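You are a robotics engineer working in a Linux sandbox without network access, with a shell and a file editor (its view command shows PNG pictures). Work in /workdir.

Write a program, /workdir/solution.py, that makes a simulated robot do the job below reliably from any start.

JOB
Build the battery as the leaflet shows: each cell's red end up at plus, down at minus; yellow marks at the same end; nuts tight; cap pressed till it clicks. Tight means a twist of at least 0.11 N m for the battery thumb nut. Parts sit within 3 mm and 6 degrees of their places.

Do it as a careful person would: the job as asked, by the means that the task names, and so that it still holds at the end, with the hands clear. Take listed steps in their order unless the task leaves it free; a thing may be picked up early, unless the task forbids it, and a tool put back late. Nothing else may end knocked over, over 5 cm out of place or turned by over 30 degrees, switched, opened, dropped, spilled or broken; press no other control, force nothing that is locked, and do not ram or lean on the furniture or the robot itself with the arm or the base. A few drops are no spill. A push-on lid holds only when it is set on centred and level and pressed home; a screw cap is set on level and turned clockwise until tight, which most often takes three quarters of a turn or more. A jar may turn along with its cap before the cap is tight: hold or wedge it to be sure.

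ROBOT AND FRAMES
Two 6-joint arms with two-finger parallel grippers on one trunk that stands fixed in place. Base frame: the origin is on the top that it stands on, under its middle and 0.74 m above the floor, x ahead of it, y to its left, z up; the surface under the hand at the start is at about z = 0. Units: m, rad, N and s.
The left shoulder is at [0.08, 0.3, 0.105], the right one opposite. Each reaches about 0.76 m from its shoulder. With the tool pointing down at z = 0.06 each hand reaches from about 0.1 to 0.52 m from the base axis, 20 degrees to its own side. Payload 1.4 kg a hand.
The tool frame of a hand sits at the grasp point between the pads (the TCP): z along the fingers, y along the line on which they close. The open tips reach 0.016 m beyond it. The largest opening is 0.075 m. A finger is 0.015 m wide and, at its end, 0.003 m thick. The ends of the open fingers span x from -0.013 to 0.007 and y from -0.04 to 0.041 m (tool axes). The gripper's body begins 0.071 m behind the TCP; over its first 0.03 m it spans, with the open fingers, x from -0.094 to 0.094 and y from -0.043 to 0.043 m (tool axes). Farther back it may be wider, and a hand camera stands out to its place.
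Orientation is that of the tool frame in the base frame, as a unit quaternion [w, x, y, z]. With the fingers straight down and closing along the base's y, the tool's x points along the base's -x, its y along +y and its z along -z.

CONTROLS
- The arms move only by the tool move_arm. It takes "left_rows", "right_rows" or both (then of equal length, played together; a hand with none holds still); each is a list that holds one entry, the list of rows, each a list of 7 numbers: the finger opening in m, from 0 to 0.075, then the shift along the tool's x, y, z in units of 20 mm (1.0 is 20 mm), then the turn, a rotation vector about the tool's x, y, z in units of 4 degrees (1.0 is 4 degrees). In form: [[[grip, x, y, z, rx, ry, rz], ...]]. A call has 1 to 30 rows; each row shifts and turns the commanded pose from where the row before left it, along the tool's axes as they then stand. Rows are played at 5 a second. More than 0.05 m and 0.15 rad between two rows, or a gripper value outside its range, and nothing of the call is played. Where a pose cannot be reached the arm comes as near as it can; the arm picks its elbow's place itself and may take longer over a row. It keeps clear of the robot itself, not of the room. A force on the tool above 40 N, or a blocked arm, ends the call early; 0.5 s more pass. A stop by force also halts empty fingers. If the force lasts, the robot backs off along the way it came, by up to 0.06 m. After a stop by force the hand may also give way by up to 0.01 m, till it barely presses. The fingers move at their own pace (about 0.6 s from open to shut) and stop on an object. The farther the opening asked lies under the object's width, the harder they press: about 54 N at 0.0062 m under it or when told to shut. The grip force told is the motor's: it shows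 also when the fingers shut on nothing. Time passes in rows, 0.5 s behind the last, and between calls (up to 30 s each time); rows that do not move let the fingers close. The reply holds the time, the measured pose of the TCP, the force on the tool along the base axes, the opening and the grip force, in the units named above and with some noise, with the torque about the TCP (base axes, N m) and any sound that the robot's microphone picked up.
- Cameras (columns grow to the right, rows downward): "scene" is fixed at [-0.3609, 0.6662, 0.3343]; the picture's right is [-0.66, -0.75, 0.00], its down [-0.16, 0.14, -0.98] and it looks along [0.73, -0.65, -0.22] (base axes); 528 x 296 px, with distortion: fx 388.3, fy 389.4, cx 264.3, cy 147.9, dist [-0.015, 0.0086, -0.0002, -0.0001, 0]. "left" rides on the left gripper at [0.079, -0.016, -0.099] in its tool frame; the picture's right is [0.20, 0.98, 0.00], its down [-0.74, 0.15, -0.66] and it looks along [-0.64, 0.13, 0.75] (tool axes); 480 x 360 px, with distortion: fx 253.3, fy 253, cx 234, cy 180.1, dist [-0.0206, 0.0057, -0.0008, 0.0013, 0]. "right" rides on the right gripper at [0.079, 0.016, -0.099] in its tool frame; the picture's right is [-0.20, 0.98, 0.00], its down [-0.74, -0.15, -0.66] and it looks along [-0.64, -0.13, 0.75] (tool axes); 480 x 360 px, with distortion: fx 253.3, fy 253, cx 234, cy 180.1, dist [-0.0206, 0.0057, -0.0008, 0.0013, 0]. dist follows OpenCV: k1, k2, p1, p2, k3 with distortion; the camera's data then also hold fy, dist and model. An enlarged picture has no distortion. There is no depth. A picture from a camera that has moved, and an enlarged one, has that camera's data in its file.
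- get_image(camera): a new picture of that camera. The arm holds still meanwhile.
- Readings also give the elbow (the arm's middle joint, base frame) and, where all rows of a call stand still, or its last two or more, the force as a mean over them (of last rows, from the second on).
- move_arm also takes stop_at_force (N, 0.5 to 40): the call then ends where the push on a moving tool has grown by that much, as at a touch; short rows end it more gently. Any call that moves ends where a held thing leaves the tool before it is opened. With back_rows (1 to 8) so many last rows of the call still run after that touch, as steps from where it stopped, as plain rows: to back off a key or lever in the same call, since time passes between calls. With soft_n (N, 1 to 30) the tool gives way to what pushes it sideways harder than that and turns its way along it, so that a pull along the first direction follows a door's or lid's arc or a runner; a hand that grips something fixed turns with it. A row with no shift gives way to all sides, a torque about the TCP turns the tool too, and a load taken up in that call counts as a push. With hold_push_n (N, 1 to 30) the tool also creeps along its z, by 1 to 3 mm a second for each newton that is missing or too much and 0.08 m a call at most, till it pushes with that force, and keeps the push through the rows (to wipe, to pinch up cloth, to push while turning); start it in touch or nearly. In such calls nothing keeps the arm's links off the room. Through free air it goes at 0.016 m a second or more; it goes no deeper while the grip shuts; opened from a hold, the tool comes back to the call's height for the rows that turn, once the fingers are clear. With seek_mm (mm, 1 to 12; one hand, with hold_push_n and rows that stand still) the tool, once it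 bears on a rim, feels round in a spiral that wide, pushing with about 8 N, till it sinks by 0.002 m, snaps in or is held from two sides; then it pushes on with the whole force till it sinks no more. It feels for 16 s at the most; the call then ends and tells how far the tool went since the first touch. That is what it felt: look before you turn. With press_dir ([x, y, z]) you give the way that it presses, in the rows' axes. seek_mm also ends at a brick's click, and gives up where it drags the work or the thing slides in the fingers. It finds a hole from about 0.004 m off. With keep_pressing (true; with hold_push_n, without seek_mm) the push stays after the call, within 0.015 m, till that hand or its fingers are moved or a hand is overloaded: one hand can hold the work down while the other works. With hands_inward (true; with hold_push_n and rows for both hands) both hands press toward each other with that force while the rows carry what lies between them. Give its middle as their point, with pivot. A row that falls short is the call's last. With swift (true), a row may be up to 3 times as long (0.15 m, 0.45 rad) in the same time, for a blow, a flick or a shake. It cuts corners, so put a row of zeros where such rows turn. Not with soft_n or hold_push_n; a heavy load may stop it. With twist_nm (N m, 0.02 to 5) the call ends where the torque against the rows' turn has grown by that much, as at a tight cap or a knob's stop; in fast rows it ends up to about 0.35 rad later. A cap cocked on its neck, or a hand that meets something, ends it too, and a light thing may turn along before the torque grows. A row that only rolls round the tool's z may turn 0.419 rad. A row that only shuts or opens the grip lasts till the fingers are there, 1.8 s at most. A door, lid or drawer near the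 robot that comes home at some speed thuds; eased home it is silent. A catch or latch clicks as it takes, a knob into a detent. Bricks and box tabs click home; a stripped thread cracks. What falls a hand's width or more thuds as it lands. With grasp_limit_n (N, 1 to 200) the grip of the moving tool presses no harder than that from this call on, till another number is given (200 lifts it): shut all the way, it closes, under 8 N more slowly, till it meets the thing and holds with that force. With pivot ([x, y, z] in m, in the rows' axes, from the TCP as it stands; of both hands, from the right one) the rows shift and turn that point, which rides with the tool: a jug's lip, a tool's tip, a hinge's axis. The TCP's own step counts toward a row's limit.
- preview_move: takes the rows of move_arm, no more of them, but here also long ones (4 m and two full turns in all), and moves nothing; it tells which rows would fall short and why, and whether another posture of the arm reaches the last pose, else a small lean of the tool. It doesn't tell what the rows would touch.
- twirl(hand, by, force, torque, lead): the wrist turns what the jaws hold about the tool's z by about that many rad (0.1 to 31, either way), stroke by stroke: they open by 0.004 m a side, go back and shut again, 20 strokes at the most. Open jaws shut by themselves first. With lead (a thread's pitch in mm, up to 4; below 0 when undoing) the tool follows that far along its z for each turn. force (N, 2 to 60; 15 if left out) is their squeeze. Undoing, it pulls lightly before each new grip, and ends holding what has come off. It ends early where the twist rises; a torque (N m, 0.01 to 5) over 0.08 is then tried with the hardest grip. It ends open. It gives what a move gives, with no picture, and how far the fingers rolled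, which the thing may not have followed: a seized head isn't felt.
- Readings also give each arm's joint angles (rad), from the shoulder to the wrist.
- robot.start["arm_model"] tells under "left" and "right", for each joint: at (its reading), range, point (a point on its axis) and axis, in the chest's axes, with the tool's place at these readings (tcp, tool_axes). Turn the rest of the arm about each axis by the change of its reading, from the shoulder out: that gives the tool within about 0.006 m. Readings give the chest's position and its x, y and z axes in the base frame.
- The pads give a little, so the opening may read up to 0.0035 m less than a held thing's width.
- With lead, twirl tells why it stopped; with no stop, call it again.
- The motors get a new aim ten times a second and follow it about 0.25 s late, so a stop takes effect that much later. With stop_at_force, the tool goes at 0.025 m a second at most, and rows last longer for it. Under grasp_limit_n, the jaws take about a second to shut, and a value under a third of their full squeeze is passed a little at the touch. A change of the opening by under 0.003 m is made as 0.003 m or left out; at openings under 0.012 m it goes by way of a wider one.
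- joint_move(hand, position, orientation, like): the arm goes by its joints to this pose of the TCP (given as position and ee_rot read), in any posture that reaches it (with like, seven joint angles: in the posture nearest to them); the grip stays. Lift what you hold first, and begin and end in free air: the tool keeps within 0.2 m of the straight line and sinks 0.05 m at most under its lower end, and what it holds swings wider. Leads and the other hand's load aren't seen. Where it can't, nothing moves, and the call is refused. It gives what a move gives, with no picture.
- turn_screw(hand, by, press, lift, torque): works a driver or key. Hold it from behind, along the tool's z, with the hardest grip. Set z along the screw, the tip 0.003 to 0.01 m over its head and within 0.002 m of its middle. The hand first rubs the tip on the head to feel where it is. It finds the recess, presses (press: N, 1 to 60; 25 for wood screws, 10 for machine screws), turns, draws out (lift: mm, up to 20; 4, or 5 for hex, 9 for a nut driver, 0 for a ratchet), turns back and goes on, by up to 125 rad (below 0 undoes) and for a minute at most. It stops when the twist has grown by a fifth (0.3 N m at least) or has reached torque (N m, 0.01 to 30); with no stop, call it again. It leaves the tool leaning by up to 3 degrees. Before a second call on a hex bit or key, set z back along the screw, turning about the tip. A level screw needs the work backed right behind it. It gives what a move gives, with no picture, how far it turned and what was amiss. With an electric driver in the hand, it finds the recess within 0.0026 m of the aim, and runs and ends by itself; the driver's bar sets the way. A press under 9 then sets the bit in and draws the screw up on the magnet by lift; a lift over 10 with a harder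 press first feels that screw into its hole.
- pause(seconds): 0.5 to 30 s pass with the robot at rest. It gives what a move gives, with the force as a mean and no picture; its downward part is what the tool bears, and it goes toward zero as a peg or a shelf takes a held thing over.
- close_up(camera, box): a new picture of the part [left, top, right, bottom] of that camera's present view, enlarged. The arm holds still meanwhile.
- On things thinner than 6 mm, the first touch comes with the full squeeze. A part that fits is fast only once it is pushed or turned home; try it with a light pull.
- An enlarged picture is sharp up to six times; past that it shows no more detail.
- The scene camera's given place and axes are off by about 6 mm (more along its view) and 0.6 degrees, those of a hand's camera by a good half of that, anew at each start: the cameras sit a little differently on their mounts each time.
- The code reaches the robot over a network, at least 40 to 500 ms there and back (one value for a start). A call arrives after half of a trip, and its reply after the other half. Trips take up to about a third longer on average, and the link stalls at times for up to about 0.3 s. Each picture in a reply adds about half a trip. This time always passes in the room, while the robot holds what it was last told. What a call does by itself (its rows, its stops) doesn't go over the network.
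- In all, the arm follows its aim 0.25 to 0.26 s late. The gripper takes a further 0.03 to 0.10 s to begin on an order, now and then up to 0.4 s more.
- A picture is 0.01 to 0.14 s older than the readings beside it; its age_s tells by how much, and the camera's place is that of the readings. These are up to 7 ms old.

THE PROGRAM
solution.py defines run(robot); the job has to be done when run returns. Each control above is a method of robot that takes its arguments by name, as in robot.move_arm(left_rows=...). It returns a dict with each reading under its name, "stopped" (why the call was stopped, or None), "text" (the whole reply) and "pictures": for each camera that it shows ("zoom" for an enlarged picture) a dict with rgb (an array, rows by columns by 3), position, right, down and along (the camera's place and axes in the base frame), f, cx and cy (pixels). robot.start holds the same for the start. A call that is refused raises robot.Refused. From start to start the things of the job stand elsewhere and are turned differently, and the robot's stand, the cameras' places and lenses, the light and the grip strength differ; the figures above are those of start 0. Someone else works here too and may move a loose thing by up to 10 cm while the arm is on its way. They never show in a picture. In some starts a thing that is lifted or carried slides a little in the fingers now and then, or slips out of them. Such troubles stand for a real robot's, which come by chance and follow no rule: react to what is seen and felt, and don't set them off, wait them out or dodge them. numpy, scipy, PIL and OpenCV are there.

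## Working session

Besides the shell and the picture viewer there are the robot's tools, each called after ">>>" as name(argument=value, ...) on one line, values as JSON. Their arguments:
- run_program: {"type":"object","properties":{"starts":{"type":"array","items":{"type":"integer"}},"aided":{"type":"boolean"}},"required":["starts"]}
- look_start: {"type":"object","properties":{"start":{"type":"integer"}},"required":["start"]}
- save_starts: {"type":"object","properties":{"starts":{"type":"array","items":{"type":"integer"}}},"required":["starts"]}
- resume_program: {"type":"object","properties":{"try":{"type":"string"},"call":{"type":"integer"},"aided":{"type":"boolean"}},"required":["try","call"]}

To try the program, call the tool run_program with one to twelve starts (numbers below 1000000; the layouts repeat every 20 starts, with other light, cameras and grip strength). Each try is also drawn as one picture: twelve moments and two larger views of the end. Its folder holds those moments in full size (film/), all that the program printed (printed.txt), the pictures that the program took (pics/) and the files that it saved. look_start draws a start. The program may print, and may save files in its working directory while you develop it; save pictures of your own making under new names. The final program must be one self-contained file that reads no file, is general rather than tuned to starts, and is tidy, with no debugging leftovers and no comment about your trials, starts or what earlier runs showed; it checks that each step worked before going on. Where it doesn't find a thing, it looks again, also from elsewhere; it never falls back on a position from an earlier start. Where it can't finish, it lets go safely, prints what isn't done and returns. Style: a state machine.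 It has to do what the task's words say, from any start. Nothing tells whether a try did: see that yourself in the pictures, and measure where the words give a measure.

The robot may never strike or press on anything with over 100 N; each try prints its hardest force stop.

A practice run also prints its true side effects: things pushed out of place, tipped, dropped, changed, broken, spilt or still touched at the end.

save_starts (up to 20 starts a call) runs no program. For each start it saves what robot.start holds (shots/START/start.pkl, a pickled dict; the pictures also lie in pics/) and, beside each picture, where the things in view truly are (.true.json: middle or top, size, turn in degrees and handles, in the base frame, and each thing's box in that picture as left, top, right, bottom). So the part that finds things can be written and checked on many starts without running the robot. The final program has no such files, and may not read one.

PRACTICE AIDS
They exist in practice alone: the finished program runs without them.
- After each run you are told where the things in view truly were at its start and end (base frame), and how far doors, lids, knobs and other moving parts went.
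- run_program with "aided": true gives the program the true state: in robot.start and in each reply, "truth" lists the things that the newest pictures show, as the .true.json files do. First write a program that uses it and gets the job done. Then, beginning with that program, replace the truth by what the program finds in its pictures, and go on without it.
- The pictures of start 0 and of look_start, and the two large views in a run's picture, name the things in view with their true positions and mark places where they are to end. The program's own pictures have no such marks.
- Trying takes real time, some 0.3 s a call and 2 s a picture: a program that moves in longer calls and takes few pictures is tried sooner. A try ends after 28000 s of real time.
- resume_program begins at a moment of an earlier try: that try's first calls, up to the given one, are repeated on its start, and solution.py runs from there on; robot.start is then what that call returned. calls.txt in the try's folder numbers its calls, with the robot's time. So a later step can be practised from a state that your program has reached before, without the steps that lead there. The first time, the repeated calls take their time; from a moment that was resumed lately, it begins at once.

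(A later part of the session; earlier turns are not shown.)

```bash
cd /workdir; ls; wc -l src/*; cat build.sh; cat dev/res.sh; cat dev/hooks.py
```

```text
__pycache__
build.sh
dev
pics
runs
shots
solution.py
src
start0
tmp
   109 src/s1_geom.py
   287 src/s2_shapes.py
   327 src/s3_vision.py
   329 src/s4_arm.py
   464 src/s5_room.py
   192 src/s6_plan.py
   123 src/s7_hands.py
   361 src/s8_job.py
  2192 total
#!/bin/bash
# build.sh            -> tidy solution ; build.sh extra.py ... -> with dev hooks and extras
cd /workdir
cat src/s*.py > dev/sol.py
if [ $# -eq 0 ]; then cp dev/sol.py solution.py; else cat dev/sol.py dev/hooks.py "$@" > solution.py; fi
python3 -m py_compile solution.py
#!/bin/bash
# res.sh RUN CALL STATE [extra files] : build a solution that resumes from a checkpoint
cd /workdir; run=$1; call=$2; st=$3; shift 3
python3 -c "
import base64,zlib
print('RESUME=',repr(('$st' if '$st'!='-' else None,$call,base64.b64encode(zlib.compress(open('runs/$run/ck/$call.pkl','rb').read())).decode())))" > tmp/resume.py
./build.sh tmp/resume.py "$@"


# ---- dev only
import pickle, time, os, sys, traceback, functools
np.set_printoptions(precision=4,suppress=True,linewidth=200)
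LOGF=open('dev.txt','w'); T0=time.time(); REC=[None]
def say(*a): print(*a,file=LOGF,flush=True)
def r1(v,s=MM,d=1): return np.round(np.asarray(v)/s,d).tolist()
class Rec:
    def __init__(s,robot,n0=0): s.r=robot; s.log=[('start',{},robot.start)]; s.start=robot.start; s.Refused=robot.Refused; s.truth=None; s.n=n0; s.views=[]; REC[0]=s
    def __getattr__(s,n):
        if n.startswith('__'): raise AttributeError(n)
        def f(**k):
            s.n+=1
            try: r=getattr(s.r,n)(**k)
            except s.Refused as e:
                s.log.append((n,k,{'refused':str(e)})); say('  REFUSED',s.n,e); raise
            s.log.append((n,k,r)); s.truth=r.get('truth',s.truth)
            opts={a:b for a,b in k.items() if not a.endswith('_rows') and a not in('camera','box')}
            extra={a:b for a,b in r.items() if b and not a.startswith(('left','right','chest')) and a not in('t','pictures','truth','text')}
            if extra or (opts and list(opts) not in (['stop_at_force'],['twist_nm'])): say('   #%d'%s.n,n,opts,str(extra)[:330])
            return r
        return f
    def save(s): pickle.dump(s.log,open('log.pkl','wb'))
KINDS={k.name:k for k in globals().copy().values() if isinstance(k,Kind)}
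class Pk(pickle.Pickler):
    def persistent_id(s,o):
        if isinstance(o,Kind): return ('kind',o.name)
        if isinstance(o,Rec): return ('rec',)
        if isinstance(o,Step): return ('step',STEPS.index(o))
        if isinstance(o,View): return ('none',)
        if isinstance(o,type) and globals().get(o.__name__) is o: return ('class',o.__name__)
class Upk(pickle.Unpickler):
    def persistent_load(s,p): return KINDS[p[1]] if p[0]=='kind' else STEPS[p[1]] if p[0]=='step' else REC[0] if p[0]=='rec' else globals()[p[1]] if p[0]=='class' else None
def dump(o,f):
    with open(f,'wb') as h: Pk(h,protocol=4).dump(o)
def wrap(cls,name,before=None,after=None):
    f=getattr(cls,name)
    @functools.wraps(f)
    def g(*a,**k):
        if before: before(*a,**k)
        r=f(*a,**k)
        if after: after(r,*a,**k)
        return r
    setattr(cls,name,g)
def print(*a,**k):
    import builtins
    if 'file' not in k: say('  !!',*a)
    if 'file' in k or not str(a[0]).startswith('Setback') or LOUD: builtins.print(*a,**k)
    else:
        SB.append(a[0])
        if len(SB)>=STOP[0] and len(set(SB[-STOP[0]:]))==1: builtins.print('ABORT',a[0]); raise Abort
class Abort(BaseException): pass
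LOUD=0; SB=[]; STOP=[5]
def _state(name):
    def before(job):
        rec=REC[0]
        say('%s #%d t%.0f r%.0f'%(name,rec.n,job.link.reading['t'],time.time()-T0),job.step.name if 0<len(job.build)<=len(STEPS) and name in('choose_part',) else '')
        if name not in('survey',):
            os.makedirs('ck',exist_ok=True); rd=job.link.reading; job.link.reading=None; gr=job.eyes.green; job.eyes.green=(gr*100).astype(np.int8); tr=job.__dict__.pop('state',None)
            dump((job,name),'ck/%d.pkl'%rec.n); job.link.reading=rd; job.eyes.green=gr
            if tr: job.state=tr
    wrap(Job,name,before)
FITS=[]
wrap(Fit,'__init__',after=lambda r,f,*a,**k: FITS.append(f) or (len(FITS)>20 and FITS.pop(0)))
def _refit(r,eyes,view,things,pivot,*sp):
    f=FITS[-1]; say('   #%d refit %s %.2f n%d'%(REC[0].n,things[0].kind.name.split()[-1],r,f.count),r1(f.step[:3]),r1(f.step[3:6],DEG),'wide' if len(FITS)>1 and FITS[-2].things is things else '')
    REC[0].views.append((REC[0].n,things[0].kind.name,view.tool.copy(),view.pose.copy(),view.arm.gap,[(t.kind.name,t.pose.copy(),t in things) for t in eyes.room.things]))
wrap(Eyes,'refit',after=_refit)
wrap(Planner,'plan',after=lambda w,p,t,g,**k: say('   plan',t.kind.name,' '.join('%s%.0f(%.0f,%.0f)'%(x.arm.side[0],180-lean(x.tool)/DEG,*x.place.pose[:2,3]*100) for x in w)))
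wrap(Eyes,'search',after=lambda r,e,*a,**k: say('   stock',[(t.kind.name.split()[-1],*r1(t.middle),round(float(getattr(t,"merit",0)),2)) for t in e.room.things],'lacking',[k.name for k in e.lacking()]))
RESUME=None
def run(robot):
    for n in [n for n,f in vars(Job).items() if n in STATES]: _state(n)
    rec=Rec(robot,RESUME[1] if RESUME else 0)
    try:
        if RESUME:
            import io,base64,zlib
            job,name=Upk(io.BytesIO(zlib.decompress(base64.b64decode(RESUME[2])))).load(); job.link.reading=robot.start; job.eyes.wide_views=[]; job.eyes.green=job.eyes.green.astype(np.float32)/100
            job.run(getattr(job,RESUME[0] or name))
        else: job=Job(rec); job.run()
    except Abort: pass
    except Exception: say(traceback.format_exc()); print('CRASH')
    finally: __import__('builtins').print(len(SB),'setbacks'); rec.save(); pickle.dump(rec.views,open('views.pkl','wb')); say('end #%d r%.0f'%(rec.n,time.time()-T0))
STATES='survey calibrate take_stock choose_part take carry insert recover tighten press check finish give_up release start_thread run_down gauge'.split()
def _sink(r,arm,*a,**k): say('   sink left',r1(r),'F',arm.link.reading[arm.side+'_contact_force'][2])
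wrap(Arm,'sink',after=_sink)
def _fr0(arm,*a):
    SP[:]=[arm,arm.pose,[]]
def _fr1(r,arm,*a):
    say('   spiral',r,len(SP[2])-1,SP[2][:-1] if SPV else SP[2][-2]); SP[0]=None
SP=[None]*3; SPV=1
wrap(Arm,'feel_round',_fr0,_fr1)
wrap(Arm,'move',after=lambda r,arm,*a: SP[0] is arm and SP[2].append(r1(arm.pose[:3,3]-SP[1][:3,3])+[arm.link.reading[arm.side+'_contact_force'][2]]))
wrap(Eyes,'gauge_hold',before=lambda e,arm,d: say('   gauge',r1(d),'F',arm.link.reading[arm.side+'_contact_force'][2]))
def _stroke(r,h,arm,axis,stroke,skip):
    if stroke is not WIND_BACK: say('   stroke','FIRM' if stroke is FIRM else '',round(r[0],2),'STOP' if r[1] else '')
wrap(Hands,'turn',after=_stroke)
def _hold(f,eyes,arm):
    say('   #%d hold %s %.2f n%d'%(REC[0].n,arm.held.kind.name.split()[-1],f.support,f.count),r1(f.step[:3]),r1(f.step[3:6],DEG),'' if f.things[0] is arm.held else 'slid')
    view=VIEW[0]; REC[0].views.append((REC[0].n,arm.held.kind.name,view.tool.copy(),view.pose.copy(),arm.gap,[(t.kind.name,t.pose.copy(),t is arm.held) for t in eyes.room.things]))
wrap(Eyes,'measure_hold',after=_hold)
VIEW=[None]
wrap(Eyes,'shoot',after=lambda v,*a,**k: VIEW.__setitem__(0,v))
```

```bash
cd /workdir; cat src/s8_job.py
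```

```text
# ---------------------------------------------------------------------------------------------
# The job

class Step:
    """A part and its place on the cradle; heights are those of the part's underside.

    The part comes by way of a spot aside of its place to the height where it enters.  A small part
    is first rested on a ledge there.  The fingers have room down to the release height.
    """

    def __init__(self, name, kind, at, seat, entry, aside, ledge=0, release=None, upturned=False):
        self.name, self.kind, self.aside, self.ledge = name, kind, np.r_[aside, 0] * MM, ledge * MM
        self.seat, self.entry, self.release = seat * MM, entry * MM, (release or seat) * MM
        self.base = frame(np.r_[at, 0] * MM)
        if upturned:
            self.base = self.base @ frame(kind.high[2] * EZ, math.pi * EX)

    def place(self, cradle, height):
        return cradle.pose @ frame(height * EZ) @ self.base


STEPS = [
    *[Step(f'cell {number + 1}', CELL, (x, y), 4, CRADLE_TOP, (0, 1.6 * y), release=17.5, upturned=not is_plus((x, y)))
      for number, (x, y) in enumerate(POCKETS)],
    Step('top holder', HOLDER, (0, 0), 67, ROD_TOP, (0, 45)),
    *[Step(f'link bar {number + 1}', BAR, (-12.5, y), 77, 81, (0, 0.75 * y), ledge=81, release=78.5)
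      for number, y in enumerate((12.5, -12.5))],
    Step('terminal block', BLOCK, (22, 0), 77, 81, (13, 0), ledge=81),
    Step('cover', COVER, (0, 0), 81, 99, (0, 45)),
    *[Step(f'thumb nut {number + 1}', NUT, (x, 0), 91, ROD_TOP, (aside, 0), ledge=91)
      for number, (x, aside) in enumerate(((ROD_X, -55), (-ROD_X, 25)))],
    Step('dust cap', CAP, (22, 0), 91, 99, (-25, 0), ledge=91)]
NUT_STEPS = [step for step in STEPS if step.kind is NUT]
THREAD_START, THREAD_PITCH = 94.4 * MM, 0.7 * MM
RUN_DOWN, MOST_STROKES = 22.0, 16
TIGHTENING = [NUT_STEPS[1], NUT_STEPS[0], NUT_STEPS[1]]
NUT_OPENING = 0.029
SEARCH_REACH = 5.5 * MM
HOVER = 0.109
DITHER = np.array([(0, 0, 0), (0, 0, 0), (1, 0, 0), (-1, 0, 0), (0, 1, 0), (0, -1, 0)]) * MM
PATIENCE = 14


class Job:
    """The state machine: each state does its work and gives the next one."""

    def __init__(self, robot):
        self.link = Link(robot)
        self.arms = self.link.arms
        self.room = Room(self.arms)
        self.eyes = Eyes(self.link, self.room)
        self.planner = Planner(self.room, self.eyes)
        self.hands = Hands(self.room, self.eyes)
        self.build = []
        self.part = self.stance = None
        self.turned, self.tightened = {}, 0
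        self.calibrated = self.cradle_lost = False
        self.setbacks = self.misses = 0

    @property
    def cradle(self):
        return self.build[0]

    @property
    def step(self):
        return STEPS[len(self.build) - 1]

    @property
    def holder(self):
        return next((arm for arm in self.arms if arm.held), None)

    def run(self, state=None):
        state = state or self.survey
        while state:
            try:
                state = state()
            except Setback as setback:
                print(f'Setback: {setback}.')
                self.setbacks += 1
                state = self.recover if self.setbacks < PATIENCE else self.give_up

    def survey(self):
        """Looks round from high up, maps the fixtures and finds the cradle."""
        for arm in self.arms:
            for swing in (arm.home[0], 35 * DEG, 75 * DEG):
                arm.follow([arm.joints, np.r_[swing, RAISED]])
                self.eyes.shoot(arm)
            arm.follow([arm.joints, arm.home])
        self.room.things = []
        self.eyes.map_fixtures()
        likely = sorted((guess for view in self.eyes.wide_views for guess in guesses(view, CRADLE, on_level)),
                        key=lambda guess: -guess[0])
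        for view in self.eyes.sweep([pose[:3, 3] for _, pose in likely[:2]] or [0.3 * EX]):
            self.build = detect(view, CRADLE, self.room.besides(), on_level, self.room.doubt)[:1]
            if self.build:
                self.room.things.append(self.cradle)
                return self.calibrate
        raise Setback('the cradle was not found')

    def calibrate(self):
        self.eyes.calibration.forget_place(self.cradle.pose)
        for arms, count, doubt in ((self.arms, 3, 0.015), (self.arms[::-1], 6, 0.005)):
            for arm in arms:
                self.eyes.calibrate(arm, self.cradle, count)
            self.eyes.map_fixtures()
            self.room.doubt = doubt
        self.eyes.refit_trays()
        self.calibrated = True
        return self.take_stock

    def take_stock(self):
        self.eyes.search([tray.middle for tray in self.room.of_kind(KIT_TRAY, CELL_TRAY)], PARTS)
        return self.choose_part

    def choose_part(self):
        """Picks what is to be done next, and the loose part for it."""
        if len(self.turned) == 1 and self.turned[NUT_STEPS[0]] < RUN_DOWN:
            return self.run_down
        if len(self.turned) == len(NUT_STEPS) and self.tightened < len(TIGHTENING):
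            return self.tighten
        if len(self.build) > len(STEPS):
            return self.finish
        kind = self.step.kind
        if kind in self.eyes.lacking():
            self.eyes.search([(self.part or self.cradle).middle], [kind])
        loose = [thing for thing in self.room.of_kind(kind) if thing not in self.build]
        if not loose:
            self.eyes.mirages.clear()
            raise Setback(f'no {kind.name} was found')
        up = self.step.base[:3, 2]
        self.part = min(loose, key=lambda thing: length(thing.middle - self.cradle.middle) - thing.pose[:3, 2] @ up)
        return self.take

    def take(self):
        try:
            way = self.planner.plan(self.part, self.goal(self.step))
        except Setback:
            self.eyes.forget(self.part)
            raise
        self.hands.take(self.part, way[0])
        return self.carry

    def carry(self):
        """Brings the held part to the cradle, or sets it down where it can be taken anew."""
        way = self.planner.plan(self.part, self.goal(self.step), regrasp=self.misses % 4 == 3)
        self.stance = way[0]
        if len(way) > 1:
            self.hands.set_down(self.stance)
            self.misses += self.misses % 4 == 3
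            return self.take
        arm = self.holder
        self.hands.go(arm, shifted(self.stance.tool, self.stance.place.offsets[-1]))
        self.hands.check_hold(arm)
        self.sight_build(arm)
        arm.settle(shifted(self.tool_at(self.step.entry + 9 * MM), self.aside(self.step)), 3 * MM, 2)
        return self.gauge if self.step.ledge else self.insert

    def gauge(self):
        """Rests a small part on the build, since a picture alone leaves its distance in doubt."""
        arm, step, aside = self.holder, self.step, self.aside(self.step)
        arm.glide(shifted(self.tool_at(step.ledge + 4 * MM), aside))
        arm.sink(self.height() - step.ledge, 4, beyond=6 * MM)
        self.sight_build(arm)
        self.eyes.measure_hold(arm)
        self.eyes.gauge_hold(arm, self.height() - step.ledge)
        arm.ease()
        arm.settle(shifted(self.tool_at(step.entry + 9 * MM), aside), 3 * MM, 2)
        return self.insert

    def insert(self):
        """Lines the part up with its place and feels it in."""
        arm, step = self.holder, self.step
        arm.settle(self.tool_at(step.entry + 9 * MM), 1.5 * MM)
        if step.kind is NUT:
            self.hands.turn(arm, self.part.middle, WIND_BACK, self.build)
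        arm.steer_down(self.tool_at(step.entry + 4 * MM))
        if step.kind not in (HOLDER, COVER):
            self.sight_build(arm)
        arm.steer_down(self.tool_at(step.entry + 0.5 * MM) @ frame(DITHER[self.misses % len(DITHER)]), 1.2 * MM)
        depth, beyond = {CELL: (step.release, 0), NUT: (THREAD_START, 2 * MM)}.get(step.kind, (step.seat, 3 * MM))
        if arm.sink(self.height() - depth, 4, beyond, SEARCH_REACH) > 2 * MM:
            self.miss()
        return {NUT: self.start_thread, CAP: self.press}.get(step.kind, self.release)

    def start_thread(self):
        """Turns the nut on to its rod under a light push, and tries it with a light pull."""
        arm, step = self.holder, self.step
        self.turned[step] = self.hands.turn(arm, self.part.middle, START, self.build)[0]
        heights = []
        for rise in (0, 7 * MM):
            arm.rise(rise)
            self.sight_build(arm)
            heights.append(self.height())
        if heights[1] - heights[0] > 2 * MM:
            del self.turned[step]
            self.miss()
        arm.glide(shifted(arm.pose, -5 * MM * EZ), 2 * MM)
        return self.release

    def press(self):
        """Pushes the cap down till it clicks."""
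        arm, clicks = self.holder, self.link.clicks
        for _ in range(8):
            arm.sink(6 * MM, 4)
            if self.link.clicks > clicks:
                return self.release
        self.miss()

    def release(self):
        arm, step = self.holder, self.step
        self.hands.let_go(arm, self.stance.opening, 0.02)
        self.part.pose = step.place(self.cradle, self.seat(step))
        self.build.append(self.part)
        return self.check

    def check(self):
        """Looks whether the part that was let go sits in its place."""
        arm, part, step = self.stance.arm, self.part, STEPS[len(self.build) - 2]
        self.sight_build(arm)
        place = part.pose
        view = self.eyes.shoot(arm, around(part.middle, part.kind.radius + 0.005))
        self.eyes.refit(view, [part], frame(part.middle), spread(0.5, 1.5), spread(4, 8))
        part.pose = part.kind.alike(part.pose, place)
        strays = length(apply(part.pose, part.kind.hull) - apply(place, part.kind.hull)).max()
        if strays > 2.5 * MM or part.kind in (BAR, BLOCK) and lean(inverse(place) @ part.pose) > 3.5 * DEG:
            self.build.remove(part)
            self.turned.pop(step, None)
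            raise Setback(f'the {step.name} does not sit in its place')
        part.pose = place
        self.setbacks = self.misses = 0
        for arm in self.arms:
            arm.barred.clear()
        return self.choose_part

    def run_down(self):
        """Turns the first nut till it is just short of the cover, which a single nut would tilt."""
        step = NUT_STEPS[0]
        stance = self.reach_nut(step)
        for _ in range(MOST_STROKES):
            self.turn_nut(step, stance, RUN)
            if self.turned[step] >= RUN_DOWN:
                self.hands.let_go(stance.arm, NUT_OPENING, 0.02)
                return self.choose_part
        raise Setback(f'the {step.name} does not run down')

    def tighten(self):
        """Runs a nut down till it meets its seat, and gives it a firm twist there."""
        step = TIGHTENING[self.tightened]
        stance, stroke = self.reach_nut(step), FIRM if step in TIGHTENING[:self.tightened] else RUN
        for _ in range(MOST_STROKES):
            stopped = self.turn_nut(step, stance, stroke)
            if stopped and stroke is FIRM:
                self.hands.let_go(stance.arm, NUT_OPENING, 0.02)
                self.tightened += 1
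                return self.choose_part
            stroke = FIRM if stopped else RUN
        raise Setback(f'the {step.name} does not come tight')

    def finish(self):
        for arm in self.arms:
            self.room.park(arm)
        print('The battery is built.')

    def recover(self):
        """Gets the hands clear, and goes on from what is held and what is known."""
        if self.holder and self.step in self.turned:
            return self.release
        for arm in self.arms:
            self.hands.clear(arm)
        if not self.calibrated:
            return self.survey
        if self.cradle_lost:
            self.eyes.find_build(self.build)
            self.cradle_lost = False
        return self.carry if self.holder else self.choose_part

    def give_up(self):
        """Sets down what is held, parks the arms and tells what is left."""
        for arm in self.arms:
            try:
                if arm.held and self.step in self.turned:
                    self.hands.let_go(arm, NUT_OPENING)
                self.hands.clear(arm)
                if arm.held:
                    self.hands.set_down(self.planner.put_aside(arm))
                self.room.park(arm)
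            except Setback as setback:
                print(f'Setback: {setback}.')
        left = [step.name for step in STEPS[max(len(self.build) - 1, 0):]]
        left += [f'tightening {step.name}' for step in NUT_STEPS if step not in TIGHTENING[:self.tightened]]
        print('Not done:', ', '.join(left))

    def aside(self, step):
        """From a part's place to the spot that it comes by; a plate comes from the side of the nearer arm."""
        aside = self.cradle.pose[:3, :3] @ step.aside
        if step.kind in (HOLDER, COVER):
            aside *= np.sign(aside @ min((arm.foot - self.cradle.middle for arm in self.arms), key=length))
        return aside

    def goal(self, step):
        rise = (step.entry - step.release) * EZ
        offsets = (rise + 3 * MM * EZ, rise + 9 * MM * EZ + self.aside(step),
                   (HOVER - step.release) * EZ + self.aside(step))
        return Place(step.place(self.cradle, step.release), 0, offsets, 8 * DEG, (2.5 * MM,))

    def seat(self, step):
        """The height at which a part that is let go comes to rest."""
        if step in self.turned:
            return max(step.seat, THREAD_START - THREAD_PITCH * self.turned[step] / (2 * math.pi))
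        return step.seat

    def tool_at(self, height):
        """The tool pose that holds the part over its place."""
        place = self.part.kind.alike(self.step.place(self.cradle, height), self.part.pose)
        return place @ inverse(self.holder.hold)

    def height(self):
        return self.holder.pose[2, 3] - self.tool_at(0)[2, 3]

    def sight_build(self, arm):
        if not self.eyes.track_build(self.eyes.shoot(arm, apply(self.cradle.pose, CRADLE.corners)), self.build):
            self.cradle_lost = True
            raise Setback('the cradle is no longer where it was')

    def miss(self):
        self.misses += 1
        raise Setback(f'the {self.step.name} did not go in')

    def nut_of(self, step):
        nut = self.build[STEPS.index(step) + 1]
        nut.pose = NUT.alike(step.place(self.cradle, self.seat(step)), nut.pose)
        return nut

    def reach_nut(self, step):
        """Brings an open hand over a nut that is on its rod."""
        stance = self.planner.stance_to_turn(self.nut_of(step))
        stance.arm.set_grip(NUT_OPENING)
        self.hands.go(stance.arm, backed_off(stance.tool, 0.02))
        return stance

    def turn_nut(self, step, stance, stroke):
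        """Takes a new grip on a nut and turns it by one stroke; gives whether the twist ended it."""
        arm, hold = stance.arm, inverse(stance.tool) @ stance.place.pose

        def tool(height):
            return shifted(NUT.alike(self.nut_of(step).pose, arm.pose @ hold) @ inverse(hold), height * EZ)

        arm.settle(tool(14 * MM), 2.5 * MM)
        self.hands.turn(arm, self.nut_of(step).middle, WIND_BACK, self.build)
        self.sight_build(arm)
        arm.settle(tool(7 * MM), 2 * MM, 2)
        arm.settle(tool(0), 0.8 * MM)
        self.hands.grip(arm, self.nut_of(step), stance.width, NUT_OPENING)
        angle, stopped = self.hands.turn(arm, apply(arm.pose, hold[:3, 3]), stroke, self.build)
        self.turned[step] += angle
        arm.set_grip(NUT_OPENING)
        return stopped


def run(robot):
    Job(robot).run()
```

```bash
cd /workdir; cat src/s4_arm.py src/s7_hands.py
```

```text
# ---------------------------------------------------------------------------------------------
# The arms: kinematics, calibration and plain moves

JOINTS = [0, 1, 3, 4, 5, 6]
LINK_MASSES = np.array([1.47, 0.98, 0.47, 0.4, 0.7])
RAISED = np.array([-0.5, 1.8, 1.5, math.pi / 2, 0])
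ROW_UNITS = np.r_[[0.02] * 3, [4 * DEG] * 3]
STIFFNESS = 1100
SPIRAL_PITCH = 0.8 * MM

# What the calibration estimates for each arm, and how far each value is expected from zero.
OFFSETS, FLEX, PLAY, BASE, MOUNT = slice(0, 6), slice(6, 12), slice(12, 18), slice(18, 24), slice(24, 30)
ERROR_SPREAD = np.r_[np.array([2, 1, 1, 3.5, 2, 2]) * DEG, np.array([0.001, 0.15, 0.3, 0.4, 0.7, 0.001]) * DEG,
                     np.array([0.12, 0.03, 0.05, 0.05, 0.05, 0.05]) * DEG, spread((10, 8, 6), 1), spread(4, 0.4)]
PLAY_WIDTH = 0.15 * DEG


class Arm:
    """One arm.  Its poses are true ones: the readings with the calibrated errors taken out."""

    def __init__(self, link, side):
        self.link, self.side = link, side
        start = link.reading
        model, chest = start['arm_model'][side], np.array(start['chest position'])
        self.rest = np.array(model['at'])[JOINTS]
        self.limits = np.array(model['range'])[JOINTS]
        self.points = np.array(model['point'])[JOINTS] + chest
        self.axes = unit(np.array(model['axis'])[JOINTS])
        self.tool = frame_of_axes(*model['tool_axes'], np.array(model['tcp']) + chest)
        tool, self.upright_points, axes = (a[0] for a in self.chain([0, 0, 0, 0, math.pi / 2, 0]))
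        self.signs = np.sign([axes[0, 2], axes[4, 0], axes[5, 2]])
        self.wrist = np.r_[self.upright_points[5, :2], self.upright_points[4, 2]] - tool[:3, 3]
        self.wrist_length = self.upright_points[4, 2] - self.upright_points[3, 2]
        self.foot = self.points[0] * (1, 1, 0)
        picture = start['pictures'][side]
        self.lens = picture['f'], np.array([picture['cx'], picture['cy']]), np.array(picture['rgb'].shape[1::-1])
        self.mount = inverse(self.read_pose) @ camera_pose(picture)
        self.errors = np.zeros(len(ERROR_SPREAD))
        self.tint = np.zeros(3, np.float32)
        self.grip = FULL_GAP
        self.trailing = self.joints
        self.home = np.r_[self.joints[0], RAISED]
        self.held = self.hold = self.first_hold = self.width = None
        self.barred = []

    @property
    def read_pose(self):
        w, x, y, z = self.link.reading[self.side + '_ee_rot']
        return frame(self.link.reading[self.side + '_position'], Rotation.from_quat([x, y, z, w]).as_rotvec())

    @property
    def joints(self):
        return np.array(self.link.reading[self.side + '_joint angles'])[JOINTS]

    @property
    def gap(self):
        return self.link.reading[self.side + '_finger_gap']

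    @property
    def slack(self):
        """Where each joint stands in its play, from -1 to 1."""
        return (self.joints - self.trailing) / PLAY_WIDTH

    @property
    def pose(self):
        return self.error(self.joints, self.slack) @ self.read_pose

    @property
    def camera(self):
        """The camera's pose in the tool frame."""
        return nudged(self.mount, self.errors[MOUNT])

    def note_reading(self):
        self.trailing = np.clip(self.trailing, self.joints - PLAY_WIDTH, self.joints + PLAY_WIDTH)
        if self.held:
            self.held.pose = self.pose @ self.hold

    def chain(self, joints):
        """Tool poses, joint points and joint axes for rows of joint angles."""
        joints = np.atleast_2d(joints)
        turns = frame(turn=(joints - self.rest)[..., None] * self.axes)
        turns[..., :3, 3] = self.points - (turns[..., :3, :3] @ self.points[..., None])[..., 0]
        pose = np.tile(np.eye(4), (len(joints), 1, 1))
        points, axes = [], []
        for k in range(6):
            points.append(apply(pose, self.points[k]))
            axes.append(pose[:, :3, :3] @ self.axes[k])
            pose = pose @ turns[:, k]
        return pose @ self.tool, np.stack(points, 1), np.stack(axes, 1)

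    def nominal_joints(self, poses):
        """Joint angles for read poses, and the angle left to the nearest limit (below 0: no reach)."""
        upright = self.upright_points
        wrist = apply(poses, self.wrist) - self.foot
        swing = np.arctan2(wrist[:, 1], wrist[:, 0])
        turn = (spin(-swing) @ poses)[:, :3, :3]
        pitch = np.arctan2(turn[:, 0, 2], turn[:, 2, 2]) % (2 * math.pi)
        side = -np.arcsin(np.clip(turn[:, 1, 2], -1, 1))
        roll = np.arctan2(turn[:, 1, 0], turn[:, 1, 1])
        out = length(wrist[:, :2]) - self.wrist_length * np.sin(pitch) - (upright[1, 0] - upright[0, 0])
        up = wrist[:, 2] - self.wrist_length * np.cos(pitch) - upright[1, 2]
        upper, fore = length(upright[2] - upright[1]), upright[3] - upright[2]
        cosine = (out ** 2 + up ** 2 - upper ** 2 - fore @ fore) / (2 * upper * length(fore))
        bend = np.arccos(np.clip(cosine, -1, 1))
        shoulder = np.arctan2(out, up) - np.arctan2(length(fore) * np.sin(bend), upper + length(fore) * cosine)
        elbow = bend - math.atan2(fore[0], fore[2])
        joints = np.c_[self.signs[0] * swing, shoulder, elbow, pitch - shoulder - elbow,
                       math.pi / 2 + self.signs[1] * side, self.signs[2] * roll]
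        room = np.minimum(joints - self.limits[:, 0], self.limits[:, 1] - joints).min(1)
        return joints, np.minimum(room, bend - 0.3)

    def error(self, joints, slack=0.0, errors=None):
        """What carries the read tool pose to the true one: joint offsets, sag, play and the stand's lean."""
        errors = self.errors if errors is None else errors
        tool, points, axes = self.chain(joints)
        centres = np.stack([points[:, 1:3].mean(1), points[:, 2:4].mean(1), points[:, 3:5].mean(1),
                            points[:, 5], apply(tool, (-0.044, 0, -0.09))], 1)
        weights = -9.8 * LINK_MASSES * (np.arange(1, 6) >= np.arange(6)[:, None])
        levers = np.cross(centres[:, None] - points[:, :, None], EZ)
        load = np.einsum('njlk,njk,jl->nj', levers, axes, weights)
        true = self.chain(joints + errors[OFFSETS] + errors[FLEX] * load + errors[PLAY] * slack)[0]
        result = nudged(frame(self.foot), errors[BASE]) @ frame(-self.foot) @ true @ inverse(tool)
        return result if np.ndim(joints) == 2 else result[0]

    def solve(self, poses):
        """Joint angles, room to the limits and the poses to command, for true poses."""
        poses = commands = np.reshape(poses, (-1, 4, 4))
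        for _ in range(2):
            commands = inverse(self.error(self.nominal_joints(commands)[0])) @ poses
        return *self.nominal_joints(commands), commands

    def spheres(self, joints):
        """True tool poses, and spheres along the upper arm, forearm and wrist."""
        tool, points, _ = self.chain(joints)
        error = self.error(np.atleast_2d(joints))
        centres = [points[:, a] + t * (points[:, a + 1] - points[:, a])
                   for a, stations in ((1, (0, 0.25, 0.5, 0.75, 1)), (2, (0.25, 0.5, 0.75, 1)), (3, (1,)))
                   for t in stations]
        centres = np.stack(centres + [points[:, 5], apply(tool, self.wrist)], 1)
        return error @ tool, centres, np.array([0.05] * 5 + [0.045] * 4 + [0.05, 0.04, 0.04])

    def rows(self, start, end, step, turn):
        """Rows that shift and turn the commanded pose as from one pose straight to another."""
        way = change(start, end)
        count = max(1, math.ceil(length(way[:3]) / step), math.ceil(length(way[3:]) / turn))
        shifts = way[:3] @ frame(turn=np.outer(np.arange(count) / count, way[3:]))[:, :3, :3]
        return [[self.grip, *(np.r_[shift, way[3:]] / count / ROW_UNITS).tolist()] for shift in shifts]

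    def still(self, count=1):
        return [[self.grip] + [0.0] * 6] * count

    def rows_through(self, poses):
        return [row for start, end in zip(poses, poses[1:]) for row in self.rows(start, end, 0.04, 0.149)]

    def play(self, rows, **options):
        """Plays rows; gives the reason if they were stopped.  Poses that the robot shuns are barred."""
        goal = self.pose
        for row in rows:
            goal = nudged(goal, row[1:] * ROW_UNITS)
        for first in range(0, len(rows), 30):
            batch = {self.side + '_rows': [rows[first:first + 30]]}
            reply = self.link.call('move_arm', **batch, **options)
            if reply['stopped']:
                return reply['stopped']
            if 'out of reach' in reply['text'] and np.any(np.abs(change(self.pose, goal)) > spread(12, 8)):
                self.barred += [self.pose, goal]
                return 'kept from its goal'
        return None

    def move(self, rows):
        stopped = self.play(rows)
        if stopped:
            raise Setback(f'the {self.side} arm was {stopped}')

    def follow(self, path):
        """Moves along straight lines in joint space."""
        rows, last = [], self.read_pose
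        for start, end in zip(path, path[1:]):
            count = 1 + int(np.abs(end - start).max() / 0.02)
            poses = self.chain(np.linspace(start, end, count + 1)[1:])[0]
            for pose, after in zip(poses, [*poses[1:], None]):
                if after is None or np.any(length(change(last, after).reshape(2, 3)) > (0.04, 0.145)):
                    rows += self.rows(last, pose, 0.045, 0.148)
                    last = pose
            rows += self.still()
        self.move(rows)

    def glide(self, pose, step=0.01):
        """Moves the command in a straight line by what the tool lacks of a pose."""
        if self.solve(pose)[1][0] < 0:
            raise Setback(f'the {self.side} arm cannot reach far enough')
        self.move(self.rows(self.pose, pose, step, 0.08))

    def settle(self, pose, tolerance=1 * MM, tries=3):
        """Brings the tool to a pose in free air, as closely as friction allows."""
        for _ in range(tries):
            self.glide(pose)
            if length(self.pose[:3, 3] - pose[:3, 3]) < tolerance:
                return

    def steer_down(self, pose, stride=2 * MM):
        """Sinks to a pose in free air by short steps; joints that keep moving take corrections best."""
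        for _ in range(3 + int((self.pose[2, 3] - pose[2, 3]) / stride)):
            height = self.pose[2, 3] - pose[2, 3]
            if height < 0.7 * MM:
                return
            self.glide(shifted(pose, max(height - stride, 0) * EZ))

    def feel_round(self, reach):
        """Slides a part that bears on a rim round in a widening spiral; gives whether it has found its hole."""
        start, offset = self.pose, np.zeros(3)
        for radius in np.arange(1.5 * MM, reach, SPIRAL_PITCH):
            turns = np.linspace(0, 1, 21)[1:]
            ring = (radius + SPIRAL_PITCH * turns)[:, None] * spin(2 * math.pi * turns)[:, :3, 0]
            for arc in np.split(ring, 2):
                self.move(self.rows_through(shifted(start, np.r_[[offset], arc])))
                offset, moved = arc[-1], self.pose[:3, 3] - start[:3, 3]
                if moved[2] < -0.9 * MM:
                    self.glide(shifted(self.pose, (moved - offset) * (1, 1, 0)))
                    return True
        self.glide(shifted(self.pose, -offset))
        return False

    def sink(self, depth, force, beyond=0.0, reach=0.0):
        """Sinks by a depth and a little beyond, or till it presses with a force; gives the depth left.

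        Where it is held up early, it feels round as far as the reach.
        """
        goal, spare, searches = self.pose[2, 3] - depth, force / STIFFNESS, 3 if reach else 0
        while depth + beyond > 0.5 * MM:
            if spare > 0.8 * MM:
                stride = min(depth + beyond + 0.3 * MM, spare, 0.008)
                self.glide(shifted(self.pose, -stride * EZ), 2.5 * MM)
                spare -= stride
            elif searches and depth > 1.1 * MM:
                searches = searches - 1 if self.feel_round(reach) else 0
            else:
                break
            spare += depth - (self.pose[2, 3] - goal)
            depth = self.pose[2, 3] - goal
        return depth

    def rise(self, height):
        """Goes straight up by a height, or as far as the arm can."""
        heights = np.linspace(0, height, 12)
        room = self.solve(shifted(self.pose, np.outer(heights, EZ)))[1]
        reached = heights[np.argmin(np.r_[room[1:] > min(room[0], 0) - 2 * DEG, False])]
        self.play(self.rows(self.pose, shifted(self.pose, reached * EZ), 6 * MM, 1))

    def ease(self):
        """Takes back a downward push."""
        for _ in range(4):
            push = self.link.reading[self.side + '_contact_force'][2]
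            if push < 3:
                return
            self.move(self.rows(self.pose, shifted(self.pose, (push - 1.5) / STIFFNESS * EZ), 0.01, 1) + self.still(2))

    def set_grip(self, gap, **options):
        self.grip = float(np.clip(gap, 0, FULL_GAP))
        self.play(self.still(2), **options)


class Link:
    """The robot, with its latest readings."""

    def __init__(self, robot):
        self.robot, self.reading = robot, robot.start
        self.clicks = 0
        self.arms = [Arm(self, 'left'), Arm(self, 'right')]

    def call(self, control, **arguments):
        try:
            reply = getattr(self.robot, control)(**arguments)
        except self.robot.Refused as refusal:
            raise Setback(f'{control} was refused: {refusal}')
        self.clicks += 'click' in reply['text']
        if 'left_position' in reply:
            self.reading = reply
            for arm in self.arms:
                arm.note_reading()
        return reply


class Calibration:
    """Kalman filter over both arms' errors and the cradle's place, fed by sightings of the cradle."""

    def __init__(self, arms):
        self.arms = arms
        self.state = np.zeros(2 * len(ERROR_SPREAD) + 3)
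        self.covariance = np.diag(np.r_[ERROR_SPREAD, ERROR_SPREAD, 1, 1, 1] ** 2)

    @staticmethod
    def cradle_pose(state):
        return frame((state[-3], state[-2], 0), (0, 0, state[-1]))

    def forget_place(self, pose):
        """The cradle may have moved; the pose is where it seems to be now."""
        self.state[-3:] = *pose[:2, 3], heading(pose)
        self.covariance[-3:] = self.covariance[:, -3:] = 0
        self.covariance[-3:, -3:] = np.diag([0.1, 0.1, 0.3]) ** 2

    def update(self, view, fit):
        """Takes in one fit of the cradle, unless it disagrees with what is known."""
        arm = view.arm
        own = self.arms.index(arm) * len(ERROR_SPREAD) + np.arange(len(ERROR_SPREAD))

        def predict(state):
            errors = state[own]
            camera = arm.error(view.joints, view.slack, errors) @ view.read_pose @ nudged(arm.mount, errors[MOUNT])
            return change(fit.pivot, view.pose @ inverse(camera) @ self.cradle_pose(state) @ inverse(fit.pose) @ fit.pivot)

        state, slopes = self.state, np.zeros((6, len(self.state)))
        for _ in range(3):
            miss = predict(state)
            for index in (*own, -3, -2, -1):
                slopes[:, index] = (predict(state + 1e-5 * (np.arange(len(state)) == index % len(state))) - miss) / 1e-5
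            jitter = slopes[:, own[MOUNT]] * spread(0.3, 0.1)
            scatter = slopes @ self.covariance @ slopes.T + 2 * fit.covariance + jitter @ jitter.T
            gain = self.covariance @ slopes.T @ np.linalg.inv(scatter)
            surprise = slopes @ (state - self.state) - miss
            state = self.state + gain @ surprise
        if surprise @ np.linalg.solve(scatter, surprise) > 40:
            return False
        self.state, self.covariance = state, self.covariance - gain @ scatter @ gain.T
        for arm, errors in zip(self.arms, state[:-3].reshape(2, -1)):
            arm.errors = errors
        return True


# ---------------------------------------------------------------------------------------------
# Taking things, setting them down and turning them

class Stroke:
    """A turn of the hand in steps of a pace, under a push that keeps the work from turning along.

    It ends early where the twist has grown by the given amount.
    """

    def __init__(self, angle, pace=0.141, push=0, twist=0):
        self.angle, self.pace, self.push, self.twist = angle, pace, push, twist


WIND_BACK = Stroke(-4.2)
START = Stroke(4.2, twist=0.18)
RUN = Stroke(4.2, push=14, twist=0.1)
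FIRM = Stroke(0.7, 0.035, push=28, twist=0.2)


class Hands:
    def __init__(self, room, eyes):
        self.room, self.eyes = room, eyes

    def go(self, arm, tool):
        (joints,), (room,), _ = arm.solve(tool)
        if room < 0:
            raise Setback(f'the {arm.side} arm cannot reach far enough')
        self.room.give_way_to(arm)
        self.room.travel(arm, joints)

    def grip(self, arm, thing, width, opening):
        arm.set_grip(0)
        if not width - 4.5 * MM < arm.gap < width + 2 * MM:
            self.let_go(arm, opening)
            raise Setback(f'the fingers missed the {thing.kind.name}')

    def take(self, thing, stance):
        """Looks at a thing from just above, grips it, lifts it and measures how it is held."""
        arm, planned = stance.arm, thing.pose
        arm.set_grip(stance.opening)
        self.go(arm, backed_off(stance.tool))
        self.eyes.track(arm, thing)
        tool = thing.kind.alike(thing.pose, planned) @ inverse(planned) @ stance.tool
        if np.any(np.abs(change(stance.tool, tool)) > spread(8, 8)):
            raise Setback(f'the {thing.kind.name} lies otherwise than was thought')
        arm.settle(backed_off(tool, 0.014), 2 * MM, 2)
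        arm.glide(backed_off(tool, 0.005))
        arm.settle(tool, 0.8 * MM, 2)
        self.grip(arm, thing, stance.width, stance.opening)
        arm.held, arm.width = thing, stance.width
        arm.hold = arm.first_hold = inverse(arm.pose) @ thing.pose
        arm.glide(shifted(arm.pose, (LIFT + 2 * MM) * EZ), 0.007)
        self.check_hold(arm)

    def feel_hold(self, arm):
        """Makes sure that a thing is still held; if it has slipped out, it is to be searched for."""
        thing = arm.held
        arm.play(arm.still(3))
        if arm.gap < 3 * MM:
            arm.held = None
            self.room.things.remove(thing)
            raise Setback(f'the {thing.kind.name} has slipped out of the fingers')

    def check_hold(self, arm):
        self.feel_hold(arm)
        self.eyes.measure_hold(arm)

    def let_go(self, arm, opening, distance=BACK_OFF):
        """Opens in two stages, so that a round thing comes to rest between the fingers, and backs off."""
        arm.ease()
        if arm.held and opening > arm.gap + 8 * MM:
            arm.set_grip(arm.gap + 4 * MM)
            arm.play(arm.still(3))
        arm.held = None
        arm.set_grip(opening)
        arm.play(arm.still(3))
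        arm.settle(backed_off(arm.pose, distance), 5 * MM, 2)

    def clear(self, arm):
        """Lifts a hand straight out of the work, with what it carries but nothing else."""
        if arm.grip == 0 and not arm.held:
            arm.set_grip(arm.gap + 0.008)
        if arm.held:
            self.feel_hold(arm)
        lowest = self.room.arm_clearance(arm, arm.joints)[1][0]
        if lowest < CLUTTER_TOP:
            arm.rise(CLUTTER_TOP + 0.01 - lowest)

    def set_down(self, stance):
        arm, thing = stance.arm, stance.arm.held
        self.go(arm, shifted(stance.tool, LIFT * EZ))
        self.check_hold(arm)
        place = thing.kind.alike(stance.place.pose, thing.pose)
        tool = place @ inverse(arm.hold)
        arm.settle(shifted(tool, 0.012 * EZ), 2 * MM, 2)
        arm.glide(shifted(tool, 0.005 * EZ))
        arm.sink(arm.pose[2, 3] - tool[2, 3], 4.5, beyond=4 * MM)
        place[:2, 3] += arm.pose[:2, 3] - tool[:2, 3]
        self.let_go(arm, stance.opening)
        thing.pose = place

    def turn(self, arm, axis, stroke, skip):
        """Turns the hand clockwise round an upright axis, as far as it can go in a stroke.

        Gives the angle turned and whether the twist ended it.
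        """
        start = arm.pose
        angles = np.linspace(0, stroke.angle, 1 + math.ceil(abs(stroke.angle) / stroke.pace))
        joints, room, commands = arm.solve(frame(axis) @ spin(-angles) @ frame(-axis) @ start)
        free = (room > JOINT_MARGIN) & (self.room.arm_clearance(arm, joints, skip)[0] > 0.004).all(1)
        count = 1 + np.argmin(np.r_[free[1:], False])
        if stroke.push:
            arm.play(arm.still(8), hold_push_n=stroke.push)
        if stroke is FIRM:
            arm.glide(shifted(start, arm.pose[:3, 3] - start[:3, 3]))
        stopped = arm.play(arm.rows_through(commands[:count]), **({'twist_nm': stroke.twist} if stroke.twist else {}))
        arm.ease()
        if stopped and 'torque grew' not in stopped:
            raise Setback(f'the {arm.side} arm was {stopped}')
        half = angles[count - 1] / 2
        return half - heading(spin(half) @ arm.pose @ inverse(start)), bool(stopped)
```

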